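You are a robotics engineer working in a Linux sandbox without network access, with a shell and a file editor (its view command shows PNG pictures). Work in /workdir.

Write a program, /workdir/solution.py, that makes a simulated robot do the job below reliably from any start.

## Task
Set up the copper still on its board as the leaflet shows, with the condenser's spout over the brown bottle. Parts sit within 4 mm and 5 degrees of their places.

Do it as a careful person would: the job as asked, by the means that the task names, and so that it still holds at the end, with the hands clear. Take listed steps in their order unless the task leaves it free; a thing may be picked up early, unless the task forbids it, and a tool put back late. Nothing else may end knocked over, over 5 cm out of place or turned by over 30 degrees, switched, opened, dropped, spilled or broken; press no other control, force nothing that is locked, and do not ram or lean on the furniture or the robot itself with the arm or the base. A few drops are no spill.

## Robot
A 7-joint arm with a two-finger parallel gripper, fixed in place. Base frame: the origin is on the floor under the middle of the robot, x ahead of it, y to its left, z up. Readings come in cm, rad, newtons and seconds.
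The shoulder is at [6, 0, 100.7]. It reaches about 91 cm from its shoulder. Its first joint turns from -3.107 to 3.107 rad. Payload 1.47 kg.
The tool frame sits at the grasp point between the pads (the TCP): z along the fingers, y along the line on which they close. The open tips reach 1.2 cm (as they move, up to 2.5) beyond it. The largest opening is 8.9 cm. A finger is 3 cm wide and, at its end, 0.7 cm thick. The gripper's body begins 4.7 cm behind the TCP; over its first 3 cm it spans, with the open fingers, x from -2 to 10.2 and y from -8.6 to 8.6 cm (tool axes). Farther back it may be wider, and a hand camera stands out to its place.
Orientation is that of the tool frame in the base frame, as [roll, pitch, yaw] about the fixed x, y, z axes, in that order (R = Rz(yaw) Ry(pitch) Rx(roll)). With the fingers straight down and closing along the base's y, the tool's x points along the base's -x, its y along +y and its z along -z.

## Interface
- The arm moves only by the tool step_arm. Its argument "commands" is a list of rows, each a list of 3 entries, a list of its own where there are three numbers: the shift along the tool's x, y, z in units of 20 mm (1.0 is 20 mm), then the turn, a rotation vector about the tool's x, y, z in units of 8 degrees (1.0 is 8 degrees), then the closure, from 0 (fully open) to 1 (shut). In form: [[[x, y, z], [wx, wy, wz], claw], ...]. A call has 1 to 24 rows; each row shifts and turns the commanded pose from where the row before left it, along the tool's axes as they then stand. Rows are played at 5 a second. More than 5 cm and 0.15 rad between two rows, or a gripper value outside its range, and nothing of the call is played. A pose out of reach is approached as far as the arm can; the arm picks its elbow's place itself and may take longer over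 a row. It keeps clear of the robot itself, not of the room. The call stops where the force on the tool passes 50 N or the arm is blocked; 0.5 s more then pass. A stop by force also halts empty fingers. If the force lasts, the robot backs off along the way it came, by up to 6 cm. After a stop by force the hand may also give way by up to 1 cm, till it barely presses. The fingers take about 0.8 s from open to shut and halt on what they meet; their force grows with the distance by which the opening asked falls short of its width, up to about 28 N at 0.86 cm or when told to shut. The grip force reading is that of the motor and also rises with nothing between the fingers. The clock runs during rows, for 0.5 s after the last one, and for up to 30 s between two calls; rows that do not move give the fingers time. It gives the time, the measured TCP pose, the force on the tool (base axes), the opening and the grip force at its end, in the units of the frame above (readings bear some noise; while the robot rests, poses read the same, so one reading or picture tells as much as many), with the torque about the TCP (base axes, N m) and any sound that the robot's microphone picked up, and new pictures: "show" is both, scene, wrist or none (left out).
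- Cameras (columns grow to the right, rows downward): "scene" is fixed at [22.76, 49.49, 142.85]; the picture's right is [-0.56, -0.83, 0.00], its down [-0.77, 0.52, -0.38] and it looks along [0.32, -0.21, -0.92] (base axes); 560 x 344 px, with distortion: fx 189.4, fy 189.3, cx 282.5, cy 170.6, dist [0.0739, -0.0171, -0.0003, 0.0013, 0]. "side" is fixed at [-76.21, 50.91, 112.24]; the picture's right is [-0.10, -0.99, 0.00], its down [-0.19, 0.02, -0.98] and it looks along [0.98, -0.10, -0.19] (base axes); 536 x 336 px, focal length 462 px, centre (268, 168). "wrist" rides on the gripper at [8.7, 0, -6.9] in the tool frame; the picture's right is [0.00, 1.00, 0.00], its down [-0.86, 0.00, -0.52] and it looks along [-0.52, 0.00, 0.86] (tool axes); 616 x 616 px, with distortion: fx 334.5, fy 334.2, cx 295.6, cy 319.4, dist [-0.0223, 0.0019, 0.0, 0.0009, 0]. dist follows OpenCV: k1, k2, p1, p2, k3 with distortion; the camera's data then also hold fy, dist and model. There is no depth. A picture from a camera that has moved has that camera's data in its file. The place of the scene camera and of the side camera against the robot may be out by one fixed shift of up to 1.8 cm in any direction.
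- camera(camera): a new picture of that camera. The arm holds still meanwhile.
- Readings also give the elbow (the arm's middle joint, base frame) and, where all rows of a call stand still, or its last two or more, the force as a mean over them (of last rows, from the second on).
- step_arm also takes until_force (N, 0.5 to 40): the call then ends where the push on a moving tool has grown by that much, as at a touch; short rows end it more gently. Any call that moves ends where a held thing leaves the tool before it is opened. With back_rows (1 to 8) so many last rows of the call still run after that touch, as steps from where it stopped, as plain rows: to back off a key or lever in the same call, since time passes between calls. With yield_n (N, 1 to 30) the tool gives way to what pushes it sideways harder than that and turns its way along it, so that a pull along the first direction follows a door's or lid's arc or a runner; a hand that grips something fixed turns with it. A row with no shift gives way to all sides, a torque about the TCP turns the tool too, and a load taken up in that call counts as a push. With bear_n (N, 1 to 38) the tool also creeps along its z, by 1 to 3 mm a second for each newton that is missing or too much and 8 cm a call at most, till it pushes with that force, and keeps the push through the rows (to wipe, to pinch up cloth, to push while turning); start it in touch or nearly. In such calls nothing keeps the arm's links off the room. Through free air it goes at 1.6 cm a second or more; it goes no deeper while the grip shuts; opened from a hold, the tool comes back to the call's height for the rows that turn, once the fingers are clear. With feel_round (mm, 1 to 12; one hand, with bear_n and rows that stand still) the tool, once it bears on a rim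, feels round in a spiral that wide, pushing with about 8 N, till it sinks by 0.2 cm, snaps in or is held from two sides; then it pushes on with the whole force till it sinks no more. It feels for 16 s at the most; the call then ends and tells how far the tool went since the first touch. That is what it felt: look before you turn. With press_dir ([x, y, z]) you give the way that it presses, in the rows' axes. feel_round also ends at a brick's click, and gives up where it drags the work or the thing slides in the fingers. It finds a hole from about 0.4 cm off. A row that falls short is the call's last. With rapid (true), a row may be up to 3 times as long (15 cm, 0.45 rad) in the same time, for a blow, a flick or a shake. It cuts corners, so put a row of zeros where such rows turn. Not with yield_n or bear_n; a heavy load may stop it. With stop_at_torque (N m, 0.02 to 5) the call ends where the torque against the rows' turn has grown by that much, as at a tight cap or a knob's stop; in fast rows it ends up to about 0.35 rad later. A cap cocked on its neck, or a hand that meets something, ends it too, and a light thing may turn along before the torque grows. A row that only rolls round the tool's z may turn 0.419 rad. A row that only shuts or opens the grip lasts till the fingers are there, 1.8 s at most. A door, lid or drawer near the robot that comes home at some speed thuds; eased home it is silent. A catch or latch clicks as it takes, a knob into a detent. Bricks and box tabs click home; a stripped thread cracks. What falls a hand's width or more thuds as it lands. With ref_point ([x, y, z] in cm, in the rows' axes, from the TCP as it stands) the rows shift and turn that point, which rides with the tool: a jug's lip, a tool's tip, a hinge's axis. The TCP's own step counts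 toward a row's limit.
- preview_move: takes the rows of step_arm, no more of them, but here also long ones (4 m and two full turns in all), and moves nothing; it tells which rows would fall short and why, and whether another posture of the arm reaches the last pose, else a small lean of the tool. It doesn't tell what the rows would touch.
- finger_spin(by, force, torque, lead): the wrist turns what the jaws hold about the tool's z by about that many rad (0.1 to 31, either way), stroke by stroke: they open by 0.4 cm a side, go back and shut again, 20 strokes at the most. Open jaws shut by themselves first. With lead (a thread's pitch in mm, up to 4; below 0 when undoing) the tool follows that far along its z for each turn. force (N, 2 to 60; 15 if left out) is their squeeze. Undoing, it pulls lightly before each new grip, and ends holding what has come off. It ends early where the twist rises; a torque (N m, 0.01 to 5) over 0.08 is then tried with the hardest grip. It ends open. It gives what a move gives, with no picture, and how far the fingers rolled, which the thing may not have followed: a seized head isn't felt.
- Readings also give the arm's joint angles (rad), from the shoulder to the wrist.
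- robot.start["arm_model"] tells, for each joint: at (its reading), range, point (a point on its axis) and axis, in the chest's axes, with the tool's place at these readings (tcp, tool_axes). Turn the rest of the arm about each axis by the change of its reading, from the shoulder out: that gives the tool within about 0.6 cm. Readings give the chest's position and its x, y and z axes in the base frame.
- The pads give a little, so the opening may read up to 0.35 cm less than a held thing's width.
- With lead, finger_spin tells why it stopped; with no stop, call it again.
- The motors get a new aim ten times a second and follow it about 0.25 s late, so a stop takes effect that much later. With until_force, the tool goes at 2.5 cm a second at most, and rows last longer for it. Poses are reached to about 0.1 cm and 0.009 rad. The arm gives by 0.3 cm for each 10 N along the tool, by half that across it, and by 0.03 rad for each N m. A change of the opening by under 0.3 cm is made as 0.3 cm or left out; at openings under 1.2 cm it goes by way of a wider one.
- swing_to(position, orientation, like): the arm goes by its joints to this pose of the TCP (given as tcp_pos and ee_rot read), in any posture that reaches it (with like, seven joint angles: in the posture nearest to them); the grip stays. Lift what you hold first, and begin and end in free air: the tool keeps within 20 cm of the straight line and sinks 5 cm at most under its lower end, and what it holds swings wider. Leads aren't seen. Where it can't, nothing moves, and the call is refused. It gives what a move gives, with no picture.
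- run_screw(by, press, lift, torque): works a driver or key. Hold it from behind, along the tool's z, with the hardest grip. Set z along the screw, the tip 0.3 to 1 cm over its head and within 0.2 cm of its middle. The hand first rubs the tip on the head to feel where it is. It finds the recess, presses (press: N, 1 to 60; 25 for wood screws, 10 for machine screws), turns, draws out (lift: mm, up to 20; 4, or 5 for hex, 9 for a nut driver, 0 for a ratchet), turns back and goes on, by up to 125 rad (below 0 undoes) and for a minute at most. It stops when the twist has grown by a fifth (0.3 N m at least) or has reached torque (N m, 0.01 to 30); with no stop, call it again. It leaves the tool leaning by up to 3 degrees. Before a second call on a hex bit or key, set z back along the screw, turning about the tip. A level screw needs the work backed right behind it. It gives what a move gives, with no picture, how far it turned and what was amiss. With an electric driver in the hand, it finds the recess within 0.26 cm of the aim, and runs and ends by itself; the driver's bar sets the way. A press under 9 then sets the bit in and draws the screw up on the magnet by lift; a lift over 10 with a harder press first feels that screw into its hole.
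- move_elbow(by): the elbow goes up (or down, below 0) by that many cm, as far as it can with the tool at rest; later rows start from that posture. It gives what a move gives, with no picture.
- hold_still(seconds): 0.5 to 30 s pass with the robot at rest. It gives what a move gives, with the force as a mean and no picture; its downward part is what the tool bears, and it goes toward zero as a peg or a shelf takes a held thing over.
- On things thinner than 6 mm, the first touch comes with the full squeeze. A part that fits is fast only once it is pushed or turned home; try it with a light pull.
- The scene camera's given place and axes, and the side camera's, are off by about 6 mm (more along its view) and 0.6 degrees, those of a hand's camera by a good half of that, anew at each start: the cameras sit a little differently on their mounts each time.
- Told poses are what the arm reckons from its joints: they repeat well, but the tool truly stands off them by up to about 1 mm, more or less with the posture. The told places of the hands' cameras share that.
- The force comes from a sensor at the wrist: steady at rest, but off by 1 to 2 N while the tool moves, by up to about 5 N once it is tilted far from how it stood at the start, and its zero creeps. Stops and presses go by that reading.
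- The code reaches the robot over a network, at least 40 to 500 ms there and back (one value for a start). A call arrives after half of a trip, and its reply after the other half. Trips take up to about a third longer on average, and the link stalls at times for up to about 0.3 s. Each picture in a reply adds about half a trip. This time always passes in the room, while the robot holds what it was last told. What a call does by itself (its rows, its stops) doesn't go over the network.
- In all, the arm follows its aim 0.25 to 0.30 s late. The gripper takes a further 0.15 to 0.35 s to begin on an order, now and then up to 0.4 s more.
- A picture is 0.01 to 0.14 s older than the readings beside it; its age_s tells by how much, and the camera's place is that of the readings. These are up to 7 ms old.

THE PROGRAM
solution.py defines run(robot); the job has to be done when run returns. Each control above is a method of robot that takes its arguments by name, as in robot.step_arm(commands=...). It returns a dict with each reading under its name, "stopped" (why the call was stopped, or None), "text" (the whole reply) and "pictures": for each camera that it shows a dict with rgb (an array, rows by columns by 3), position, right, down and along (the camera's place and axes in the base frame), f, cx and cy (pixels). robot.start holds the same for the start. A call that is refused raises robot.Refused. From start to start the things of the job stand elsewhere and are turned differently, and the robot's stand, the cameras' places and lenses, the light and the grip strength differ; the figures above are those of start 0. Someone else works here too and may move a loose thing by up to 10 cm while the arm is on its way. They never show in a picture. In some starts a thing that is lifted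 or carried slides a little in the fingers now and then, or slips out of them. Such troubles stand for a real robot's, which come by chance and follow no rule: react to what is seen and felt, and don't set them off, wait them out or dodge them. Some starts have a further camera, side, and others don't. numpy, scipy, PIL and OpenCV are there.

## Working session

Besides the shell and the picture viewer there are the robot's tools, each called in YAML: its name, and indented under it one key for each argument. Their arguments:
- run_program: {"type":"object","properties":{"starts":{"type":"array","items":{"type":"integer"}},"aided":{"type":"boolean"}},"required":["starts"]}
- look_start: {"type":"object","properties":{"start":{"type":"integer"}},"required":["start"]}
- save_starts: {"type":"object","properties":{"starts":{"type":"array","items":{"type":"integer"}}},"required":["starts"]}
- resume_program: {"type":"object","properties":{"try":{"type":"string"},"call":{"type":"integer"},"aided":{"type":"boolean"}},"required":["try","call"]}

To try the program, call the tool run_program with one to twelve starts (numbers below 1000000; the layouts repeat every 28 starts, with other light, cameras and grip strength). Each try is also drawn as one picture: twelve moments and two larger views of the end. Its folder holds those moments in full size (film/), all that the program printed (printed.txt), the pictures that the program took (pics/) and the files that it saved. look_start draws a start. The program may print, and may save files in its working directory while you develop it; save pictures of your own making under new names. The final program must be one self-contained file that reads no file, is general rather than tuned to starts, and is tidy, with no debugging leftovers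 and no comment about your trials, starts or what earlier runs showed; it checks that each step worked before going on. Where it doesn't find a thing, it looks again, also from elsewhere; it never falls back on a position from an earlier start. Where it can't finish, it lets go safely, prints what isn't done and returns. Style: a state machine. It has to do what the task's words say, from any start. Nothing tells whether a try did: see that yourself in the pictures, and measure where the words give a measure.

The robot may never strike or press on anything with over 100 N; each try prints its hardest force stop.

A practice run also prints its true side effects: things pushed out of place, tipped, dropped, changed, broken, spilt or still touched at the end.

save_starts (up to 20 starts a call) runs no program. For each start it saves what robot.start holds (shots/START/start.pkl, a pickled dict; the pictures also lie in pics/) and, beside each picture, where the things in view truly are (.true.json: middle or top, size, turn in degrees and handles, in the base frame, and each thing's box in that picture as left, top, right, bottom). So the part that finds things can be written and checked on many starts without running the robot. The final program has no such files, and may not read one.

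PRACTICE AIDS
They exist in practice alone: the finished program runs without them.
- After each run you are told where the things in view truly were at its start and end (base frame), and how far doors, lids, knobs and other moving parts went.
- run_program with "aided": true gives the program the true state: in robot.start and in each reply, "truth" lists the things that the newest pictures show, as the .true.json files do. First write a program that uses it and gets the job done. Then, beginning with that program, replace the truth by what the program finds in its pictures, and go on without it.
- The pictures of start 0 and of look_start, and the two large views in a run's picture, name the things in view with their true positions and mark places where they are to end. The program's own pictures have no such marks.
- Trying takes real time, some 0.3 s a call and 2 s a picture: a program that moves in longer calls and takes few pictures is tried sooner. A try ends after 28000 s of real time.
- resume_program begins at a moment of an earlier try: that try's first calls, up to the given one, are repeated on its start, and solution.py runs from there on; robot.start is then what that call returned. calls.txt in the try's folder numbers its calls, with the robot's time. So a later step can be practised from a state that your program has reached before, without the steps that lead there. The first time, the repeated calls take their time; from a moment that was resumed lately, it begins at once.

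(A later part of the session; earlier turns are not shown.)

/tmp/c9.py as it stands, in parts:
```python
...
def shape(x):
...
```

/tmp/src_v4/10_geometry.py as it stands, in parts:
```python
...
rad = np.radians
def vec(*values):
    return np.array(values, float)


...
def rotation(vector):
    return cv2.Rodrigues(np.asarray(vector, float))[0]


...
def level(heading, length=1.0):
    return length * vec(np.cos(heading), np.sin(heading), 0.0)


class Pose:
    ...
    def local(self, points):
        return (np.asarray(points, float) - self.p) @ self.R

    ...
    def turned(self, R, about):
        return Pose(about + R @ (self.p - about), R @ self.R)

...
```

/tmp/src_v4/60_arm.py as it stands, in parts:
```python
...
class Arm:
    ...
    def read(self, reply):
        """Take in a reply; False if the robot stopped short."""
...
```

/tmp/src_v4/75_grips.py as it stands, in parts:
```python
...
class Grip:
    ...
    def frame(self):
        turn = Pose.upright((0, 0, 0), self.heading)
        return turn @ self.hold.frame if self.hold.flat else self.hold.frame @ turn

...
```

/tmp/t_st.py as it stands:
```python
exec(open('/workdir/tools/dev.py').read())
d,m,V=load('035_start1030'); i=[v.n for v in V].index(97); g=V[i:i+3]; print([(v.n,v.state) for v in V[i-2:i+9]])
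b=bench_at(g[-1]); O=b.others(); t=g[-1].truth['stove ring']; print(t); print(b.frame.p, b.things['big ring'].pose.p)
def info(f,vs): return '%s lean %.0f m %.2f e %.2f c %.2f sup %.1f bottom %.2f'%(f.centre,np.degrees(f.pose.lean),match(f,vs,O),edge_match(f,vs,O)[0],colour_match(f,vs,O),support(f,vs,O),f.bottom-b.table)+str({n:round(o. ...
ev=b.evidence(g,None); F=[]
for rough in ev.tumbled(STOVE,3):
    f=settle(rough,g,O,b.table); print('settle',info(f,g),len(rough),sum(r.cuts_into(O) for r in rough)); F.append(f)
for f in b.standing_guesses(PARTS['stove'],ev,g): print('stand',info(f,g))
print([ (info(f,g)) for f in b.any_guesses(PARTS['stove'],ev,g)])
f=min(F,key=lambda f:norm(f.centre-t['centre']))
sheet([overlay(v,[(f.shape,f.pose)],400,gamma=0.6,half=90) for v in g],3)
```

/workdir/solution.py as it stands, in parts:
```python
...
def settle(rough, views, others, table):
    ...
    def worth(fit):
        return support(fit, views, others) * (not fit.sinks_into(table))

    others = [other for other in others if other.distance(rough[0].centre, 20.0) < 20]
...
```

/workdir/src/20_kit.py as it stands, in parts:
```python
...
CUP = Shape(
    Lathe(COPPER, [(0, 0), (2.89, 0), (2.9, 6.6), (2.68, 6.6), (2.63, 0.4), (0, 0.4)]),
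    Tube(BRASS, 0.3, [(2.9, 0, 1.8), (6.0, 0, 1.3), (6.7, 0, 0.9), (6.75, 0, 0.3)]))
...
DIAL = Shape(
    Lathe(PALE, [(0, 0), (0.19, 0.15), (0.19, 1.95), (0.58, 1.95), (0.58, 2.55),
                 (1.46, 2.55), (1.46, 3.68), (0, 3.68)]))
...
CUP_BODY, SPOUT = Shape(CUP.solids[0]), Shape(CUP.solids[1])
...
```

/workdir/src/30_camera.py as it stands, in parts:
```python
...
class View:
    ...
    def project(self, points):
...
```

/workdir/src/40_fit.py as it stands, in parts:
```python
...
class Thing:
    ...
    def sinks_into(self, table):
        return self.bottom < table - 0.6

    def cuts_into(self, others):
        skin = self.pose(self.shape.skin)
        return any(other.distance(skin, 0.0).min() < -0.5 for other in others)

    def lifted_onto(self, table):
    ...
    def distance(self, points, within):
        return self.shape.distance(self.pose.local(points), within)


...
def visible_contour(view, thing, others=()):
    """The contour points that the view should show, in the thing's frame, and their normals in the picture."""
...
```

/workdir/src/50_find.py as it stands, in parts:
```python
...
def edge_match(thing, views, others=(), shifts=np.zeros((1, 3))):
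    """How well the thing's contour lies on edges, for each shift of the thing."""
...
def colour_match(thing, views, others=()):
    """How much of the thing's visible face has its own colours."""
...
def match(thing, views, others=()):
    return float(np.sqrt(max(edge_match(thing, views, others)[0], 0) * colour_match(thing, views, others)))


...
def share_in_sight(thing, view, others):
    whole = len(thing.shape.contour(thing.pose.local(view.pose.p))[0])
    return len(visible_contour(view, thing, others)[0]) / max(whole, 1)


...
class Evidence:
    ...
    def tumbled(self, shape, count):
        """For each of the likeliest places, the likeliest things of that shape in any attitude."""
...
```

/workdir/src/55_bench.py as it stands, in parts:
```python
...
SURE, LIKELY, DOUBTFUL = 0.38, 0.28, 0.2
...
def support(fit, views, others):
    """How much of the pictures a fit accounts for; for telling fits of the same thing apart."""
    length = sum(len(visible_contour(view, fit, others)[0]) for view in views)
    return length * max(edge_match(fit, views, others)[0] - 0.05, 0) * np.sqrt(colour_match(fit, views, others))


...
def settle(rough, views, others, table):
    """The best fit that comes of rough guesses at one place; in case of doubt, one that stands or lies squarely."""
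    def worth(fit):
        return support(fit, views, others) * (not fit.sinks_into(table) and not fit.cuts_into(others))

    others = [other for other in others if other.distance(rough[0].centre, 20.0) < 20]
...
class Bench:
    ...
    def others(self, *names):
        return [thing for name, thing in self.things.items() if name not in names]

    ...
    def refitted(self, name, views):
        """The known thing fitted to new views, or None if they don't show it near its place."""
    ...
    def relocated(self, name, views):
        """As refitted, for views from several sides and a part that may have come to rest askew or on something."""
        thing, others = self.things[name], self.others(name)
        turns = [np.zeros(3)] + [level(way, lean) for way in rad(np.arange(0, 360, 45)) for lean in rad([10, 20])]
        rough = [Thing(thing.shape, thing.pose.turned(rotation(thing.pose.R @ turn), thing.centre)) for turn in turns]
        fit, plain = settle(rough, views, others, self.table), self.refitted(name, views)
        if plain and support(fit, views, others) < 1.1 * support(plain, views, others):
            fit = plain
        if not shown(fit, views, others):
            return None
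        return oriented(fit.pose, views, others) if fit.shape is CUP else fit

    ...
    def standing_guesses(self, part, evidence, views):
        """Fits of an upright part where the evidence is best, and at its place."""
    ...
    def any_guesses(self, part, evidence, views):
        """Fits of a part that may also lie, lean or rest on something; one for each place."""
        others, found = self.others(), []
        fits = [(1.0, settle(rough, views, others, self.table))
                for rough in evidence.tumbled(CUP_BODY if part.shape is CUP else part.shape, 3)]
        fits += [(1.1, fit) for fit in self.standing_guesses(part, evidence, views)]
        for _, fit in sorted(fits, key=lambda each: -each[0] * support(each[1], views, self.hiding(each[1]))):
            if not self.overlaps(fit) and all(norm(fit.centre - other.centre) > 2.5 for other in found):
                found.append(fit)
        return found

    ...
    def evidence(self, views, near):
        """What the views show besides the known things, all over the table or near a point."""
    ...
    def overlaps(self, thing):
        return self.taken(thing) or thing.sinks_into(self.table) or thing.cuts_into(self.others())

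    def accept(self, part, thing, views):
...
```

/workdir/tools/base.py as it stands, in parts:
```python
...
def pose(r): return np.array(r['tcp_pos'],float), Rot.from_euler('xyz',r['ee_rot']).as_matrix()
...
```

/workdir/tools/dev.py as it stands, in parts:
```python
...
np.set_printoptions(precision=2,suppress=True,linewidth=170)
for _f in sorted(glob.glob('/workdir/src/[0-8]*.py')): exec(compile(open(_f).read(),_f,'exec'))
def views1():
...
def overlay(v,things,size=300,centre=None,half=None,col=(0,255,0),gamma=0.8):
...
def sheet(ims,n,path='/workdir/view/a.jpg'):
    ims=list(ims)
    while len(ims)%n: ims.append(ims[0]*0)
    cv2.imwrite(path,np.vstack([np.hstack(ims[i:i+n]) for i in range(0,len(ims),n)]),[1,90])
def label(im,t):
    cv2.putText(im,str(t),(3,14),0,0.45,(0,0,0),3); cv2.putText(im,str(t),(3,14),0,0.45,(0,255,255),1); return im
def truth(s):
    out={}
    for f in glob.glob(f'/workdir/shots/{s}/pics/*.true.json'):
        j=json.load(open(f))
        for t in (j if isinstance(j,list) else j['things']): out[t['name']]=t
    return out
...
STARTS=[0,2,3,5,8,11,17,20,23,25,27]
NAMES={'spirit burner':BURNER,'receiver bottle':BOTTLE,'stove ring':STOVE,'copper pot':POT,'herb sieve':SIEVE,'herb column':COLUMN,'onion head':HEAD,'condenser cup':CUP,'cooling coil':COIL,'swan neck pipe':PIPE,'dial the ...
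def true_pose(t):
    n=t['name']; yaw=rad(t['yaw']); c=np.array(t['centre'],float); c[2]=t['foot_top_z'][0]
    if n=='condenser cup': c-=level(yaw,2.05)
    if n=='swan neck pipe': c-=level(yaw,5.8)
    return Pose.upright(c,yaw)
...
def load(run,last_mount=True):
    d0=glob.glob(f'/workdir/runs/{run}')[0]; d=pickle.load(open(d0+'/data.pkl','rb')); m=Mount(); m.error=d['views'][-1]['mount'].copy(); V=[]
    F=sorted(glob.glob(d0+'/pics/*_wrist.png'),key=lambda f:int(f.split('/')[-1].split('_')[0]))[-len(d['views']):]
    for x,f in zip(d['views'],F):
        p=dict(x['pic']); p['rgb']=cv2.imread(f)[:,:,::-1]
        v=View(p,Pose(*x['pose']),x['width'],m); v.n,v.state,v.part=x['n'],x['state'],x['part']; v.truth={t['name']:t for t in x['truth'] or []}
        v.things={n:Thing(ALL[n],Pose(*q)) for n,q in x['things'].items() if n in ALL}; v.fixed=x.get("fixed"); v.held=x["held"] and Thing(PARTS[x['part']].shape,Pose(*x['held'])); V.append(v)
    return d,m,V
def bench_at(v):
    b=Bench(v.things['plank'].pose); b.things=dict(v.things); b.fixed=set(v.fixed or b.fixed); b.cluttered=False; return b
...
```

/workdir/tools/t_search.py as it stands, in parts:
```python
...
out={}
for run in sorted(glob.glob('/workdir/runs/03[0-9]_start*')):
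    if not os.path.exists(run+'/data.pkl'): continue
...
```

View /workdir/view/a.jpg

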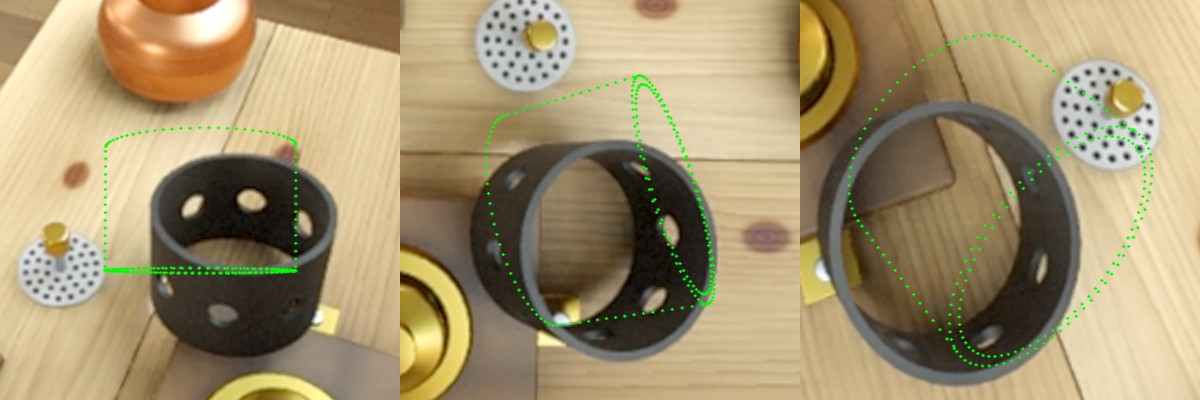

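```bash
cd /workdir; python - <<'EOF'
def sub(f,a,b):
    p='/workdir/src/'+f+'.py'; s=open(p).read(); assert s.count(a)==1,(f,a,s.count(a)); open(p,'w').write(s.replace(a,b))
sub('40_fit','''    def cuts_into(self, others):
        skin = self.pose(self.shape.skin)
        return any(other.distance(skin, 0.0).min() < -0.5 for other in others)
''','''    def cuts_into(self, others, depth=0.5, share=0.0):
        """Whether more than that share of its surface lies that deep in one of the others."""
        skin = self.pose(self.shape.skin)
        return any(np.mean(other.distance(skin, 0.0) < -depth) > share for other in others)

    def askew(self):
        """The thing as it is, and tipped a little every way."""
        turns = [np.zeros(3)] + [level(way, lean) for way in rad(np.arange(0, 360, 45)) for lean in rad([10, 20])]
        return [Thing(self.shape, self.pose.turned(rotation(self.pose.R @ turn), self.centre)) for turn in turns]
''')
sub('55_bench','''thing.cuts_into(self.others())
''','''thing.cuts_into(self.others(), 0.3, 0.15)
''')
sub('55_bench','''* (not fit.sinks_into(table) and not fit.cuts_into(others))
''','''* (not fit.sinks_into(table))
''')
sub('55_bench','''    length = sum(len(visible_contour(view, fit, others)[0]) for view in views)
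''','''    length = sum(len(visible_contour(view, fit, others)[0]) for view in views) * (0.5 if fit.cuts_into(others) else 1)
''')
sub('55_bench','''        turns = [np.zeros(3)] + [level(way, lean) for way in rad(np.arange(0, 360, 45)) for lean in rad([10, 20])]
        rough = [Thing(thing.shape, thing.pose.turned(rotation(thing.pose.R @ turn), thing.centre)) for turn in turns]
        fit, plain = settle(rough, views, others, self.table), self.refitted(name, views)''','''        fit, plain = settle(thing.askew(), views, others, self.table), self.refitted(name, views)''')
sub('55_bench','''        others, found = self.others(), []
        fits = [(1.0, settle(rough, views, others, self.table))
                for rough in evidence.tumbled(CUP_BODY if part.shape is CUP else part.shape, 3)]
        fits += [(1.1, fit) for fit in self.standing_guesses(part, evidence, views)]
''','''        others, standing, found = self.others(), self.standing_guesses(part, evidence, views), []
        groups = evidence.tumbled(CUP_BODY if part.shape is CUP else part.shape, 3)
        groups += [fit.askew() for fit in standing if fit.cuts_into(others) and match(fit, views, others) > DOUBTFUL]
        fits = [(1.0, settle(rough, views, others, self.table)) for rough in groups] + [(1.1, fit) for fit in standing]
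''')
EOF
python /tmp/t_st.py | tail -1 | cut -c1-400;  python /tmp/t1120d.py | grep -v settle
python - <<'EOF'
exec(open('/workdir/tools/dev.py').read())
for run,ns in (('035_start1034',(313,333,373)),('037_start1041',(369,389)),('035_start1033',(417,))):
    d,m,V=load(run); print(run,[(v.n,v.state) for v in V if v.state in('survey','look_again','identify') and v.n>ns[0]-1][:40:3], V[-1].n, V[-1].state)
EOF
```

```text
['[53.78 10.41 76.69] lean 13 m 0.61 e 0.43 c 0.87 sup 253.8 bottom 0.16{}', '[52.75 13.61 78.72] lean 90 m 0.20 e 0.12 c 0.34 sup 21.1 bottom 1.55{}', '[51.66 10.11 79.5 ] lean 120 m 0.18 e 0.09 c 0.36 sup 15.4 bottom 1.59{}', '[52.09 18.93 75.67] lean 0 m 0.07 e 0.02 c 0.22 sup 0.0 bottom 0.00{}', '[55.49 13.45 75.67] lean 0 m 0.08 e 0.02 c 0.31 sup 0.0 bottom 0.00{}', '[54.22 16.76 75.67] lean 
true [56.33 31.54 74.95] lean 38 m 0.54 e 0.41 c 0.71 sup 55.8 bottom 0.61 cut 0.00
   [56.34 31.54 74.95] lean 37 m 0.53 e 0.40 c 0.70 sup 55.6 bottom 0.60 cut 0.00
true [56.37 31.54 74.8 ] lean 36 m 0.51 e 0.37 c 0.68 sup 50.7 bottom 0.43 cut 0.00
   [56.48 31.59 74.73] lean 31 m 0.53 e 0.40 c 0.70 sup 53.2 bottom 0.28 cut 0.00
true [56.33 31.52 74.84] lean 38 m 0.53 e 0.39 c 0.72 sup 54.0 bottom 0.50 cut 0.00
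   [56.43 31.53 74.75] lean 33 m 0.56 e 0.41 c 0.75 sup 56.6 bottom 0.35 cut 0.00
035_start1034 [(313, 'look_again'), (320, 'identify'), (327, 'identify'), (333, 'survey'), (340, 'survey'), (348, 'survey'), (355, 'identify'), (363, 'identify'), (370, 'identify'), (379, 'survey'), (386, 'survey'), (394, 'identify')] 396 identify
037_start1041 [(369, 'look_again'), (376, 'identify'), (383, 'identify'), (389, 'survey'), (395, 'survey'), (401, 'survey'), (408, 'identify'), (434, 'look_again')] 500 inspect
035_start1033 [(417, 'look_again'), (423, 'survey'), (430, 'survey'), (437, 'survey'), (444, 'identify')] 552 inspect
```

```bash
cd /workdir; cat > /tmp/t_ud.py <<'EOF'
exec(open('/workdir/tools/dev.py').read())
ims=[]
for run,n0 in (('035_start1034',313),('037_start1041',369)):
    d,m,V=load(run); W=[v for v in V if v.n>=n0][:24]; t=[v.truth['dial thermometer'] for v in W if 'dial thermometer' in v.truth][0]; b=bench_at(W[0])
    T=Thing(DIAL,Pose((*t['centre'][:2],t['foot_top_z'][1]),rotation(vec(np.pi,0,0)))); print(t,b.frame.local(T.centre)); O=b.others()
    good=[v for v in W if share_in_sight(T,v,O)>0.3][:8]
    print([(v.n,round(edge_match(T,[v],O)[0],2),round(float(colour_match(T,[v],O)),2)) for v in good])
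    row=[label(overlay(v,[],200,centre=v.project(T.centre),half=70,gamma=0.9),v.n) for v in good]; ims+=row+[row[0]*0]*(8-len(row))
sheet(ims,8)
EOF
python /tmp/t_ud.py
```

```text
{'name': 'dial thermometer', 'centre': [24.3, -4.6, 1.8], 'size': [3.0, 3.0, 3.7], 'yaw': -114.0, 'tilt': 180, 'foot_top_z': [0.0, 3.7]} [-44.47 -20.08 -71.04]
[(313, np.float64(0.18), 0.81), (315, np.float64(0.14), 0.84), (317, np.float64(-0.01), 0.01), (320, np.float64(0.1), 0.56), (322, np.float64(0.11), 0.75), (324, np.float64(0.01), 0.0), (327, np.float64(-0.0), 0.0), (329, np.float64(-0.0), 0.0)]
{'name': 'dial thermometer', 'centre': [62.0, 31.4, 74.8], 'size': [3.0, 3.0, 3.7], 'yaw': 12.0, 'tilt': 180, 'foot_top_z': [73.0, 76.7]} [  2.8  -16.04   1.89]
[(369, np.float64(0.29), 0.85), (371, np.float64(0.22), 0.13), (373, np.float64(0.14), 0.16), (378, np.float64(0.1), 0.06), (395, np.float64(0.16), 0.21), (397, np.float64(0.09), 0.26), (399, np.float64(0.28), 0.83), (401, np.float64(0.15), 0.45)]
```

View /workdir/view/a.jpg

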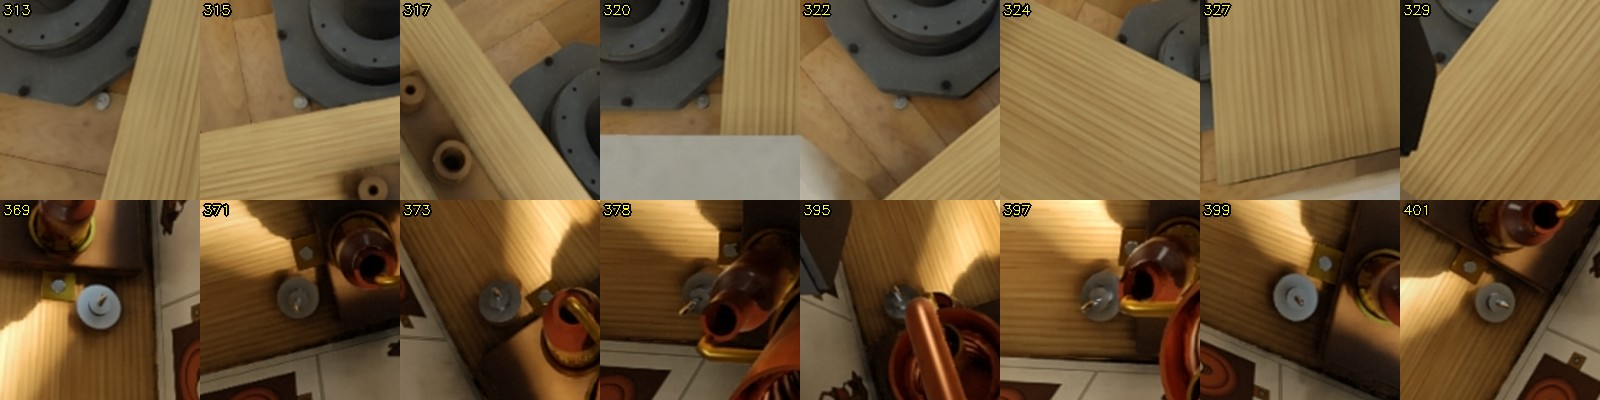

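```bash
cd /workdir; sed -i "s|for run in sorted(glob.glob('/workdir/runs/03\[0-9\]_start\*')):|for run in sorted(glob.glob('/workdir/runs/03[0-9]_start*'))[int(sys.argv[3])::2]:|" tools/t_search.py; (for k in 0 1; do OMP_NUM_THREADS=1 python tools/t_search.py /workdir/src /tmp/new$k.pkl $k > /tmp/a$k.txt 2>&1 & done; wait); cat /tmp/a0.txt /tmp/a1.txt; cat > /tmp/cmp.py <<'EOF'
import pickle,collections
A=pickle.load(open('/tmp/old.pkl','rb')); B={**pickle.load(open('/tmp/new0.pkl','rb')),**pickle.load(open('/tmp/new1.pkl','rb'))}
for n,D in(('old',A),('new',B)): print(n,len(D),collections.Counter(v[0] for v in D.values()))
def bad(v): return v[0]!='found' or v[1]>1.0 or abs(v[2]-v[3])>12
for k in B:
    a,b=A.get(k),B[k]
    if a and (bad(a) or bad(b)) and (a[0]!=b[0] or a[0]=='found'): print(k,'%s %.1f %.0f true %s'%a,'|','%s %.1f %.0f'%b[:3])
EOF
python /tmp/cmp.py
```

```text
old 493 Counter({'found': 478, 'doubt': 9, 'none': 6})
new 493 Counter({'found': 478, 'doubt': 9, 'none': 6})
('035_start1030', 97, 'stove') found 0.5 0 true 14 | found 0.0 13
```

run_program:
  starts: [1120,1123,1131,1132,1133,1134,1135,1136,1137,1138]
  aided: false

```text
start 1120: the program ran to its end; ended at 681 s after 302 calls; force stops 0; side effects: none; picture: runs/042_start1120/film.png
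truly, at the start (base frame, cm): spirit burner middle [30.2, 41.1, 75.1], turned 39.0 degrees; stove ring middle [43.6, 64.9, 75.8], turned -58.0 degrees; copper pot middle [23.8, 55.0, 76.9], turned -131.0 degrees; herb sieve middle [38.9, 43.8, 74.8], turned -133.0 degrees; herb column middle [50.6, 71.7, 75.6], turned -47.0 degrees; onion head middle [31.7, 70.7, 76.6], turned 73.0 degrees; receiver bottle middle [46.7, 37.6, 76.6], turned 144.0 degrees; condenser cup middle [65.4, 27.2, 76.3], turned -158.0 degrees; cooling coil middle [61.9, 13.7, 77.5], turned 16.0 degrees; swan neck pipe middle [40.9, 33.8, 79.7], turned -45.0 degrees; dial thermometer middle [56.4, 31.5, 74.9], turned 130.0 degrees; mug middle [77.1, -17.7, 95.7], turned -45.0 degrees
truly, at the end (base frame, cm): spirit burner middle [46.9, 49.7, 76.7], turned 30.0 degrees; stove ring middle [46.9, 49.8, 77.4], turned -108.0 degrees; copper pot middle [46.9, 49.8, 83.3], turned -131.0 degrees; herb sieve middle [47.0, 49.9, 86.8], turned -132.0 degrees; herb column middle [46.9, 49.7, 88.8], turned -112.0 degrees; onion head middle [46.9, 49.7, 94.0], turned 67.0 degrees; receiver bottle middle [59.8, 36.9, 78.2], turned -145.0 degrees; condenser cup middle [56.5, 40.2, 86.0], turned -45.0 degrees; cooling coil middle [55.1, 41.6, 87.6], turned 16.0 degrees; swan neck pipe middle [51.0, 45.6, 96.4], turned -45.0 degrees; dial thermometer middle [47.9, 48.7, 102.1], turned 117.0 degrees
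truly, parts that move: kettle lid turns from 0 (shut) to 82 (open) degrees: -0 at the start, -0 to -0 on the way, -0 at the end; kettle switch turns from 0 (shut) to 14 (open) degrees: 0 at the start, 0 to 0 on the way, 0 at the end
The still is set up.

start 1123: the program ran to its end; ended at 641 s after 364 calls; force stops 0; side effects: none; picture: runs/042_start1123/film.png
truly, at the start (base frame, cm): spirit burner middle [37.5, 16.6, 75.1], turned 176.0 degrees; stove ring middle [49.6, 33.7, 75.8], turned -84.0 degrees; copper pot middle [36.3, 34.8, 76.9], turned 16.0 degrees; herb sieve middle [45.4, 23.4, 74.8], turned -48.0 degrees; herb column middle [65.1, 19.0, 75.6], turned -160.0 degrees; onion head middle [61.5, 31.8, 76.6], turned -124.0 degrees; receiver bottle middle [37.9, -28.3, 76.6], turned 149.0 degrees; condenser cup middle [41.3, -8.7, 76.3], turned 70.0 degrees; cooling coil middle [53.2, -18.4, 77.5], turned 41.0 degrees; swan neck pipe middle [37.8, 4.9, 79.7], turned -90.0 degrees; dial thermometer middle [56.8, -10.0, 74.5], turned -118.0 degrees; still leaflet middle [67.7, -8.0, 87.5], turned -90.0 degrees; kettle lid middle [51.1, -53.5, 112.5], turned to -0.0 degrees (shut 0.0, open 82.0); kettle base middle [51.0, -53.2, 92.1], turned -90.0 degrees; kettle middle [51.0, -56.3, 102.4], turned -90.0 degrees; kettle switch middle [41.3, -58.7, 94.8], turned to 0.0 degrees (shut 0.0, open 14.0)
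truly, at the end (base frame, cm): spirit burner middle [53.4, 12.0, 76.7], turned 165.0 degrees; stove ring middle [53.4, 12.0, 77.4], turned -85.0 degrees; copper pot middle [53.3, 12.0, 83.3], turned 7.0 degrees; herb sieve middle [53.4, 12.0, 86.8], turned -48.0 degrees; herb column middle [53.3, 12.0, 88.8], turned -131.0 degrees; onion head middle [53.4, 12.0, 94.0], turned -143.0 degrees; receiver bottle middle [53.2, -6.3, 78.2], turned 9.0 degrees; condenser cup middle [53.4, -1.6, 86.0], turned -90.0 degrees; cooling coil middle [53.5, 0.5, 87.6], turned 41.0 degrees; swan neck pipe middle [53.4, 6.1, 96.4], turned -90.0 degrees; dial thermometer middle [53.4, 10.3, 102.1], turned -15.0 degrees; still leaflet middle [67.7, -8.0, 87.5], turned -90.0 degrees
truly, parts that move: kettle lid turns from 0 (shut) to 82 (open) degrees: -0 at the start, -0 to -0 on the way, -0 at the end; kettle switch turns from 0 (shut) to 14 (open) degrees: 0 at the start, 0 to 0 on the way, 0 at the end; top sink unit drawer slides from 0 (shut) to 475 (open) mm: 0 at the start, 0 to 0 on the way, 0 at the end
The still is set up.

start 1131: the program ran to its end; ended at 560 s after 302 calls; force stops 0; side effects: none; picture: runs/042_start1131/film.png
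truly, at the start (base frame, cm): spirit burner middle [16.6, 41.4, 75.1], turned -78.0 degrees; stove ring middle [18.4, 63.8, 75.8], turned -44.0 degrees; copper pot middle [9.3, 52.2, 76.9], turned -154.0 degrees; herb sieve middle [31.4, 37.2, 74.8], turned 62.0 degrees; herb column middle [34.7, 61.5, 75.6], turned 20.0 degrees; onion head middle [29.5, 71.1, 76.6], turned -125.0 degrees; receiver bottle middle [53.3, 28.0, 76.6], turned 161.0 degrees; condenser cup middle [40.6, 27.9, 76.3], turned -64.0 degrees; cooling coil middle [51.1, 19.7, 77.5], turned -89.0 degrees; swan neck pipe middle [26.8, 33.8, 79.7], turned -45.0 degrees; dial thermometer middle [40.2, 17.2, 74.8], turned 143.0 degrees
truly, at the end (base frame, cm): spirit burner middle [32.7, 49.7, 76.7], turned -78.0 degrees; stove ring middle [32.8, 49.8, 77.4], turned -44.0 degrees; copper pot middle [32.8, 49.8, 83.3], turned -154.0 degrees; herb sieve middle [32.8, 49.8, 86.8], turned 62.0 degrees; herb column middle [32.9, 49.8, 88.8], turned -10.0 degrees; onion head middle [32.8, 49.8, 94.0], turned -144.0 degrees; receiver bottle middle [45.6, 36.9, 78.2], turned 111.0 degrees; condenser cup middle [42.4, 40.2, 86.0], turned -44.0 degrees; cooling coil middle [41.0, 41.7, 87.6], turned -89.0 degrees; swan neck pipe middle [36.9, 45.7, 96.4], turned -45.0 degrees; dial thermometer middle [33.9, 48.7, 102.1], turned 148.0 degrees
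truly, parts that move: kettle lid turns from 0 (shut) to 82 (open) degrees: -0 at the start, -0 to -0 on the way, -0 at the end; kettle switch turns from 0 (shut) to 14 (open) degrees: 0 at the start, 0 to 0 on the way, 0 at the end
The still is set up.

start 1132: the program ran to its end; ended at 591 s after 331 calls; force stops 0; side effects: none; picture: runs/042_start1132/film.png
truly, at the start (base frame, cm): spirit burner middle [31.9, 29.6, 75.1], turned 121.0 degrees; stove ring middle [24.9, 48.4, 75.8], turned -46.0 degrees; copper pot middle [16.7, 40.7, 76.9], turned -43.0 degrees; herb sieve middle [25.3, 34.5, 74.8], turned -14.0 degrees; herb column middle [42.9, 49.8, 75.6], turned 174.0 degrees; onion head middle [31.2, 60.3, 76.6], turned -41.0 degrees; receiver bottle middle [66.6, 7.5, 76.6], turned 105.0 degrees; condenser cup middle [49.7, 8.8, 76.3], turned 148.0 degrees; cooling coil middle [58.7, 13.7, 77.5], turned -140.0 degrees; swan neck pipe middle [33.8, 19.6, 79.7], turned -45.0 degrees; dial thermometer middle [39.4, 23.7, 74.8], turned 88.0 degrees
truly, at the end (base frame, cm): spirit burner middle [39.9, 35.5, 76.7], turned 150.0 degrees; stove ring middle [39.9, 35.6, 77.4], turned -45.0 degrees; copper pot middle [39.9, 35.6, 83.3], turned -42.0 degrees; herb sieve middle [40.0, 35.6, 86.8], turned -4.0 degrees; herb column middle [39.8, 35.5, 88.8], turned -136.0 degrees; onion head middle [39.8, 35.6, 94.0], turned -111.0 degrees; receiver bottle middle [52.8, 22.7, 78.2], turned 31.0 degrees; condenser cup middle [49.5, 25.9, 86.0], turned -45.0 degrees; cooling coil middle [47.9, 27.5, 87.6], turned -141.0 degrees; swan neck pipe middle [43.9, 31.6, 96.4], turned -45.0 degrees; dial thermometer middle [40.8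, 34.6, 102.1], turned 53.0 degrees
truly, parts that move: kettle lid turns from 0 (shut) to 82 (open) degrees: -0 at the start, -0 to -0 on the way, -0 at the end; kettle switch turns from 0 (shut) to 14 (open) degrees: 0 at the start, 0 to 0 on the way, 0 at the end
The still is set up.

start 1133: the program ran to its end; ended at 553 s after 307 calls; force stops 0; side effects: none; picture: runs/042_start1133/film.png
truly, at the start (base frame, cm): spirit burner middle [32.0, 5.5, 75.1], turned 36.0 degrees; stove ring middle [48.6, 18.1, 75.8], turned -89.0 degrees; copper pot middle [32.8, 19.4, 76.9], turned 180.0 degrees; herb sieve middle [39.9, 9.5, 74.8], turned -89.0 degrees; herb column middle [56.5, 7.7, 75.6], turned 17.0 degrees; onion head middle [59.7, 16.9, 76.6], turned -86.0 degrees; receiver bottle middle [44.7, -30.9, 76.6], turned -7.0 degrees; condenser cup middle [34.6, -35.8, 76.3], turned -172.0 degrees; cooling coil middle [36.2, -26.3, 77.5], turned -130.0 degrees; swan neck pipe middle [32.8, -10.1, 79.7], turned -90.0 degrees; dial thermometer middle [41.8, 1.1, 74.8], turned -30.0 degrees; still leaflet middle [62.0, -23.0, 87.5], turned -90.0 degrees; kettle lid middle [46.1, -68.5, 112.5], turned to -0.0 degrees (shut 0.0, open 82.0); mug middle [22.0, -72.0, 95.7], turned -90.0 degrees
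truly, at the end (base frame, cm): spirit burner middle [48.4, -3.0, 76.7], turned 37.0 degrees; stove ring middle [48.4, -3.0, 77.4], turned -109.0 degrees; copper pot middle [48.4, -2.9, 83.3], turned -179.0 degrees; herb sieve middle [48.4, -3.0, 86.8], turned -109.0 degrees; herb column middle [48.3, -2.9, 88.8], turned 8.0 degrees; onion head middle [48.3, -2.9, 94.0], turned -156.0 degrees; receiver bottle middle [48.3, -21.3, 78.2], turned -7.0 degrees; condenser cup middle [48.3, -16.5, 86.0], turned -90.0 degrees; cooling coil middle [48.3, -14.5, 87.6], turned -130.0 degrees; swan neck pipe middle [48.2, -8.7, 96.4], turned -90.0 degrees; dial thermometer middle [48.2, -4.4, 102.1], turned -129.0 degrees; still leaflet middle [62.0, -23.0, 87.5], turned -90.0 degrees
truly, parts that move: kettle lid turns from 0 (shut) to 82 (open) degrees: -0 at the start, -0 to -0 on the way, -0 at the end; top sink unit drawer slides from 0 (shut) to 475 (open) mm: 0 at the start, 0 to 0 on the way, 0 at the end
The still is set up.

start 1134: the program ran to its end; ended at 421 s after 204 calls; force stops 0; side effects: still sieve on the floor; picture: runs/042_start1134/film.png
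truly, at the start (base frame, cm): spirit burner middle [20.2, 63.8, 75.1], turned -138.0 degrees; stove ring middle [10.8, 68.5, 75.8], turned 28.0 degrees; copper pot middle [3.1, 55.9, 76.9], turned 61.0 degrees; herb sieve middle [14.3, 48.7, 74.8], turned -137.0 degrees; herb column middle [30.4, 68.1, 75.6], turned -133.0 degrees; onion head middle [21.0, 74.4, 76.6], turned -46.0 degrees; receiver bottle middle [36.3, 26.9, 76.6], turned -57.0 degrees; condenser cup middle [43.9, 17.6, 76.3], turned -5.0 degrees; cooling coil middle [49.9, 31.6, 77.5], turned -96.0 degrees; swan neck pipe middle [23.2, 37.3, 79.7], turned -45.0 degrees; dial thermometer middle [29.5, 41.5, 74.8], turned -126.0 degrees; still leaflet middle [52.2, 50.5, 87.5], turned -46.0 degrees
truly, at the end (base frame, cm): spirit burner middle [29.2, 53.3, 76.7], turned -139.0 degrees; stove ring middle [29.2, 53.3, 77.4], turned 33.0 degrees; copper pot middle [29.2, 53.4, 83.3], turned 61.0 degrees; herb sieve middle [23.6, 71.0, 1.8], turned -68.0 degrees; herb column middle [30.4, 68.1, 75.6], turned -133.0 degrees; onion head middle [21.0, 74.4, 76.6], turned -46.0 degrees; receiver bottle middle [42.0, 40.3, 78.2], turned -37.0 degrees; condenser cup middle [43.9, 17.6, 76.3], turned -5.0 degrees; cooling coil middle [49.9, 31.6, 77.5], turned -96.0 degrees; swan neck pipe middle [23.2, 37.3, 79.7], turned -45.0 degrees; dial thermometer middle [29.5, 41.5, 74.8], turned -126.0 degrees
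truly, parts that move: kettle lid turns from 0 (shut) to 82 (open) degrees: -0 at the start, -0 to -0 on the way, -0 at the end; kettle switch turns from 0 (shut) to 14 (open) degrees: 0 at the start, 0 to 0 on the way, 0 at the end
Not in place: sieve, column, head, cup, coil, pipe, thermometer. Reason: the sieve is nowhere to be seen.

start 1135: the program ran to its end; ended at 790 s after 474 calls; force stops 0; side effects: none; picture: runs/042_start1135/film.png
truly, at the start (base frame, cm): spirit burner middle [39.6, 4.1, 75.1], turned 85.0 degrees; stove ring middle [47.3, 27.5, 75.8], turned -90.0 degrees; copper pot middle [34.4, 28.6, 76.9], turned -142.0 degrees; herb sieve middle [45.5, 18.5, 74.8], turned 94.0 degrees; herb column middle [56.5, 15.9, 75.6], turned 37.0 degrees; onion head middle [59.8, 31.7, 76.6], turned 175.0 degrees; receiver bottle middle [49.1, -33.5, 76.6], turned -58.0 degrees; condenser cup middle [38.8, -20.5, 76.3], turned 12.0 degrees; cooling coil middle [34.8, -30.1, 77.5], turned -27.0 degrees; swan neck pipe middle [32.8, -0.1, 79.7], turned -90.0 degrees; dial thermometer middle [39.3, 15.3, 74.8], turned -126.0 degrees; still leaflet middle [62.7, -13.0, 87.5], turned -90.0 degrees
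truly, at the end (base frame, cm): spirit burner middle [48.3, 7.1, 76.7], turned 114.0 degrees; stove ring middle [48.4, 7.0, 77.4], turned -90.0 degrees; copper pot middle [48.4, 7.0, 83.3], turned -141.0 degrees; herb sieve middle [48.3, 6.9, 86.8], turned 133.0 degrees; herb column middle [48.2, 7.0, 88.8], turned 36.0 degrees; onion head middle [48.2, 7.0, 94.0], turned 115.0 degrees; receiver bottle middle [48.3, -11.3, 78.2], turned 162.0 degrees; condenser cup middle [48.3, -6.6, 86.0], turned -90.0 degrees; cooling coil middle [48.3, -4.5, 87.6], turned -27.0 degrees; swan neck pipe middle [48.2, 1.2, 96.4], turned -90.0 degrees; dial thermometer middle [48.2, 5.5, 102.1], turned -126.0 degrees; still leaflet middle [62.7, -13.0, 87.5], turned -90.0 degrees
truly, parts that move: kettle lid turns from 0 (shut) to 82 (open) degrees: -0 at the start, -0 to -0 on the way, -0 at the end; kettle switch turns from 0 (shut) to 14 (open) degrees: 0 at the start, 0 to 0 on the way, 0 at the end
The still is set up.

start 1136: the program ran to its end; ended at 623 s after 335 calls; force stops 0; side effects: none; picture: runs/042_start1136/film.png
truly, at the start (base frame, cm): spirit burner middle [20.9, 43.7, 75.1], turned -55.0 degrees; stove ring middle [23.6, 61.2, 75.8], turned -134.0 degrees; copper pot middle [31.6, 51.2, 76.9], turned 124.0 degrees; herb sieve middle [38.7, 38.1, 74.8], turned 158.0 degrees; herb column middle [45.1, 63.4, 75.6], turned 124.0 degrees; onion head middle [34.7, 68.0, 76.6], turned 72.0 degrees; receiver bottle middle [71.6, 19.6, 76.6], turned 164.0 degrees; condenser cup middle [61.0, 16.6, 76.3], turned 35.0 degrees; cooling coil middle [50.0, 24.2, 77.5], turned 29.0 degrees; swan neck pipe middle [37.4, 30.2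, 79.7], turned -45.0 degrees; dial thermometer middle [46.5, 32.8, 74.8], turned 98.0 degrees
truly, at the end (base frame, cm): spirit burner middle [43.3, 46.2, 76.7], turned -54.0 degrees; stove ring middle [43.3, 46.2, 77.4], turned -134.0 degrees; copper pot middle [43.4, 46.2, 83.3], turned 124.0 degrees; herb sieve middle [43.4, 46.2, 86.8], turned 178.0 degrees; herb column middle [43.3, 46.1, 88.8], turned 124.0 degrees; onion head middle [43.3, 46.2, 94.0], turned 22.0 degrees; receiver bottle middle [56.2, 33.3, 78.2], turned 22.0 degrees; condenser cup middle [53.0, 36.6, 86.0], turned -44.0 degrees; cooling coil middle [51.6, 38.2, 87.6], turned 29.0 degrees; swan neck pipe middle [47.5, 42.2, 96.4], turned -44.0 degrees; dial thermometer middle [44.4, 45.1, 102.1], turned 143.0 degrees
truly, parts that move: kettle lid turns from 0 (shut) to 82 (open) degrees: -0 at the start, -0 to -0 on the way, -0 at the end; kettle switch turns from 0 (shut) to 14 (open) degrees: 0 at the start, 0 to 0 on the way, 0 at the end; top sink unit drawer slides from 0 (shut) to 475 (open) mm: 0 at the start, 0 to 0 on the way, 0 at the end
The still is set up.

start 1137: the program ran to its end; ended at 555 s after 324 calls; force stops 0; side effects: none; picture: runs/042_start1137/film.png
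truly, at the start (base frame, cm): spirit burner middle [28.2, 48.2, 75.1], turned 48.0 degrees; stove ring middle [18.3, 67.7, 75.8], turned 39.0 degrees; copper pot middle [11.6, 57.7, 76.9], turned -51.0 degrees; herb sieve middle [21.6, 52.4, 74.8], turned 101.0 degrees; herb column middle [33.5, 65.8, 75.6], turned -42.0 degrees; onion head middle [26.6, 78.3, 76.6], turned -162.0 degrees; receiver bottle middle [49.8, 33.3, 76.6], turned 57.0 degrees; condenser cup middle [53.4, 20.1, 76.3], turned 138.0 degrees; cooling coil middle [60.3, 28.2, 77.5], turned -68.0 degrees; swan neck pipe middle [30.3, 37.3, 79.7], turned -45.0 degrees; dial thermometer middle [43.4, 36.8, 74.8], turned 153.0 degrees; still leaflet middle [60.6, 49.2, 87.5], turned -45.0 degrees; kettle base middle [80.8, 5.5, 92.1], turned -45.0 degrees; kettle middle [83.0, 3.3, 102.4], turned -45.0 degrees; mug middle [66.5, -14.2, 95.7], turned -45.0 degrees; kettle switch middle [77.8, -5.3, 94.8], turned to 0.0 degrees (shut 0.0, open 14.0)
truly, at the end (base frame, cm): spirit burner middle [36.3, 53.2, 76.7], turned 88.0 degrees; stove ring middle [36.3, 53.3, 77.4], turned 39.0 degrees; copper pot middle [36.3, 53.3, 83.3], turned -51.0 degrees; herb sieve middle [36.3, 53.3, 86.8], turned 121.0 degrees; herb column middle [36.3, 53.3, 88.8], turned -42.0 degrees; onion head middle [36.3, 53.3, 94.0], turned 168.0 degrees; receiver bottle middle [49.1, 40.5, 78.2], turned 121.0 degrees; condenser cup middle [46.0, 43.7, 86.0], turned -45.0 degrees; cooling coil middle [44.5, 45.3, 87.6], turned -58.0 degrees; swan neck pipe middle [40.4, 49.3, 96.4], turned -44.0 degrees; dial thermometer middle [37.3, 52.3, 102.1], turned 158.0 degrees
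truly, parts that move: kettle switch turns from 0 (shut) to 14 (open) degrees: 0 at the start, 0 to 0 on the way, 0 at the end
The still is set up.

start 1138: the program ran to its end; ended at 597 s after 327 calls; force stops 0; side effects: none; picture: runs/042_start1138/film.png
truly, at the start (base frame, cm): spirit burner middle [47.1, 22.8, 75.1], turned -67.0 degrees; stove ring middle [63.0, 32.8, 75.8], turned -95.0 degrees; copper pot middle [48.3, 36.3, 76.9], turned 38.0 degrees; herb sieve middle [54.8, 8.7, 74.8], turned 116.0 degrees; herb column middle [76.2, 29.5, 75.6], turned -110.0 degrees; onion head middle [73.2, 38.6, 76.6], turned -94.0 degrees; receiver bottle middle [59.9, -21.9, 76.6], turned 39.0 degrees; condenser cup middle [50.4, -13.5, 76.3], turned -122.0 degrees; cooling coil middle [60.8, -13.0, 77.5], turned 40.0 degrees; swan neck pipe middle [47.8, 9.9, 79.7], turned -90.0 degrees; dial thermometer middle [54.4, -3.4, 74.8], turned 21.0 degrees; mug middle [37.0, -52.0, 95.7], turned -90.0 degrees; kettle switch middle [51.3, -53.7, 94.8], turned to 0.0 degrees (shut 0.0, open 14.0); kettle lid middle [61.1, -48.5, 112.5], turned to -0.0 degrees (shut 0.0, open 82.0); kettle base middle [61.0, -48.2, 92.1], turned -90.0 degrees; kettle middle [61.0, -51.3, 102.4], turned -90.0 degrees
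truly, at the end (base frame, cm): spirit burner middle [63.3, 17.0, 76.7], turned -67.0 degrees; stove ring middle [63.3, 16.9, 77.4], turned -95.0 degrees; copper pot middle [63.2, 17.0, 83.3], turned 38.0 degrees; herb sieve middle [63.3, 17.0, 86.8], turned 115.0 degrees; herb column middle [63.2, 17.0, 88.8], turned -115.0 degrees; onion head middle [63.3, 17.0, 94.0], turned -115.0 degrees; receiver bottle middle [63.3, -1.1, 78.2], turned 59.0 degrees; condenser cup middle [63.5, 3.5, 86.0], turned -87.0 degrees; cooling coil middle [63.5, 5.5, 87.6], turned 40.0 degrees; swan neck pipe middle [63.4, 11.3, 96.4], turned -89.0 degrees; dial thermometer middle [63.3, 15.6, 102.1], turned 128.0 degrees
truly, parts that move: kettle switch turns from 0 (shut) to 14 (open) degrees: 0 at the start, 0 to 0 on the way, 0 at the end; kettle lid turns from 0 (shut) to 82 (open) degrees: -0 at the start, -0 to -0 on the way, -0 at the end; top sink unit drawer slides from 0 (shut) to 475 (open) mm: 0 at the start, 0 to 0 on the way, 0 at the end
The still is set up.
```

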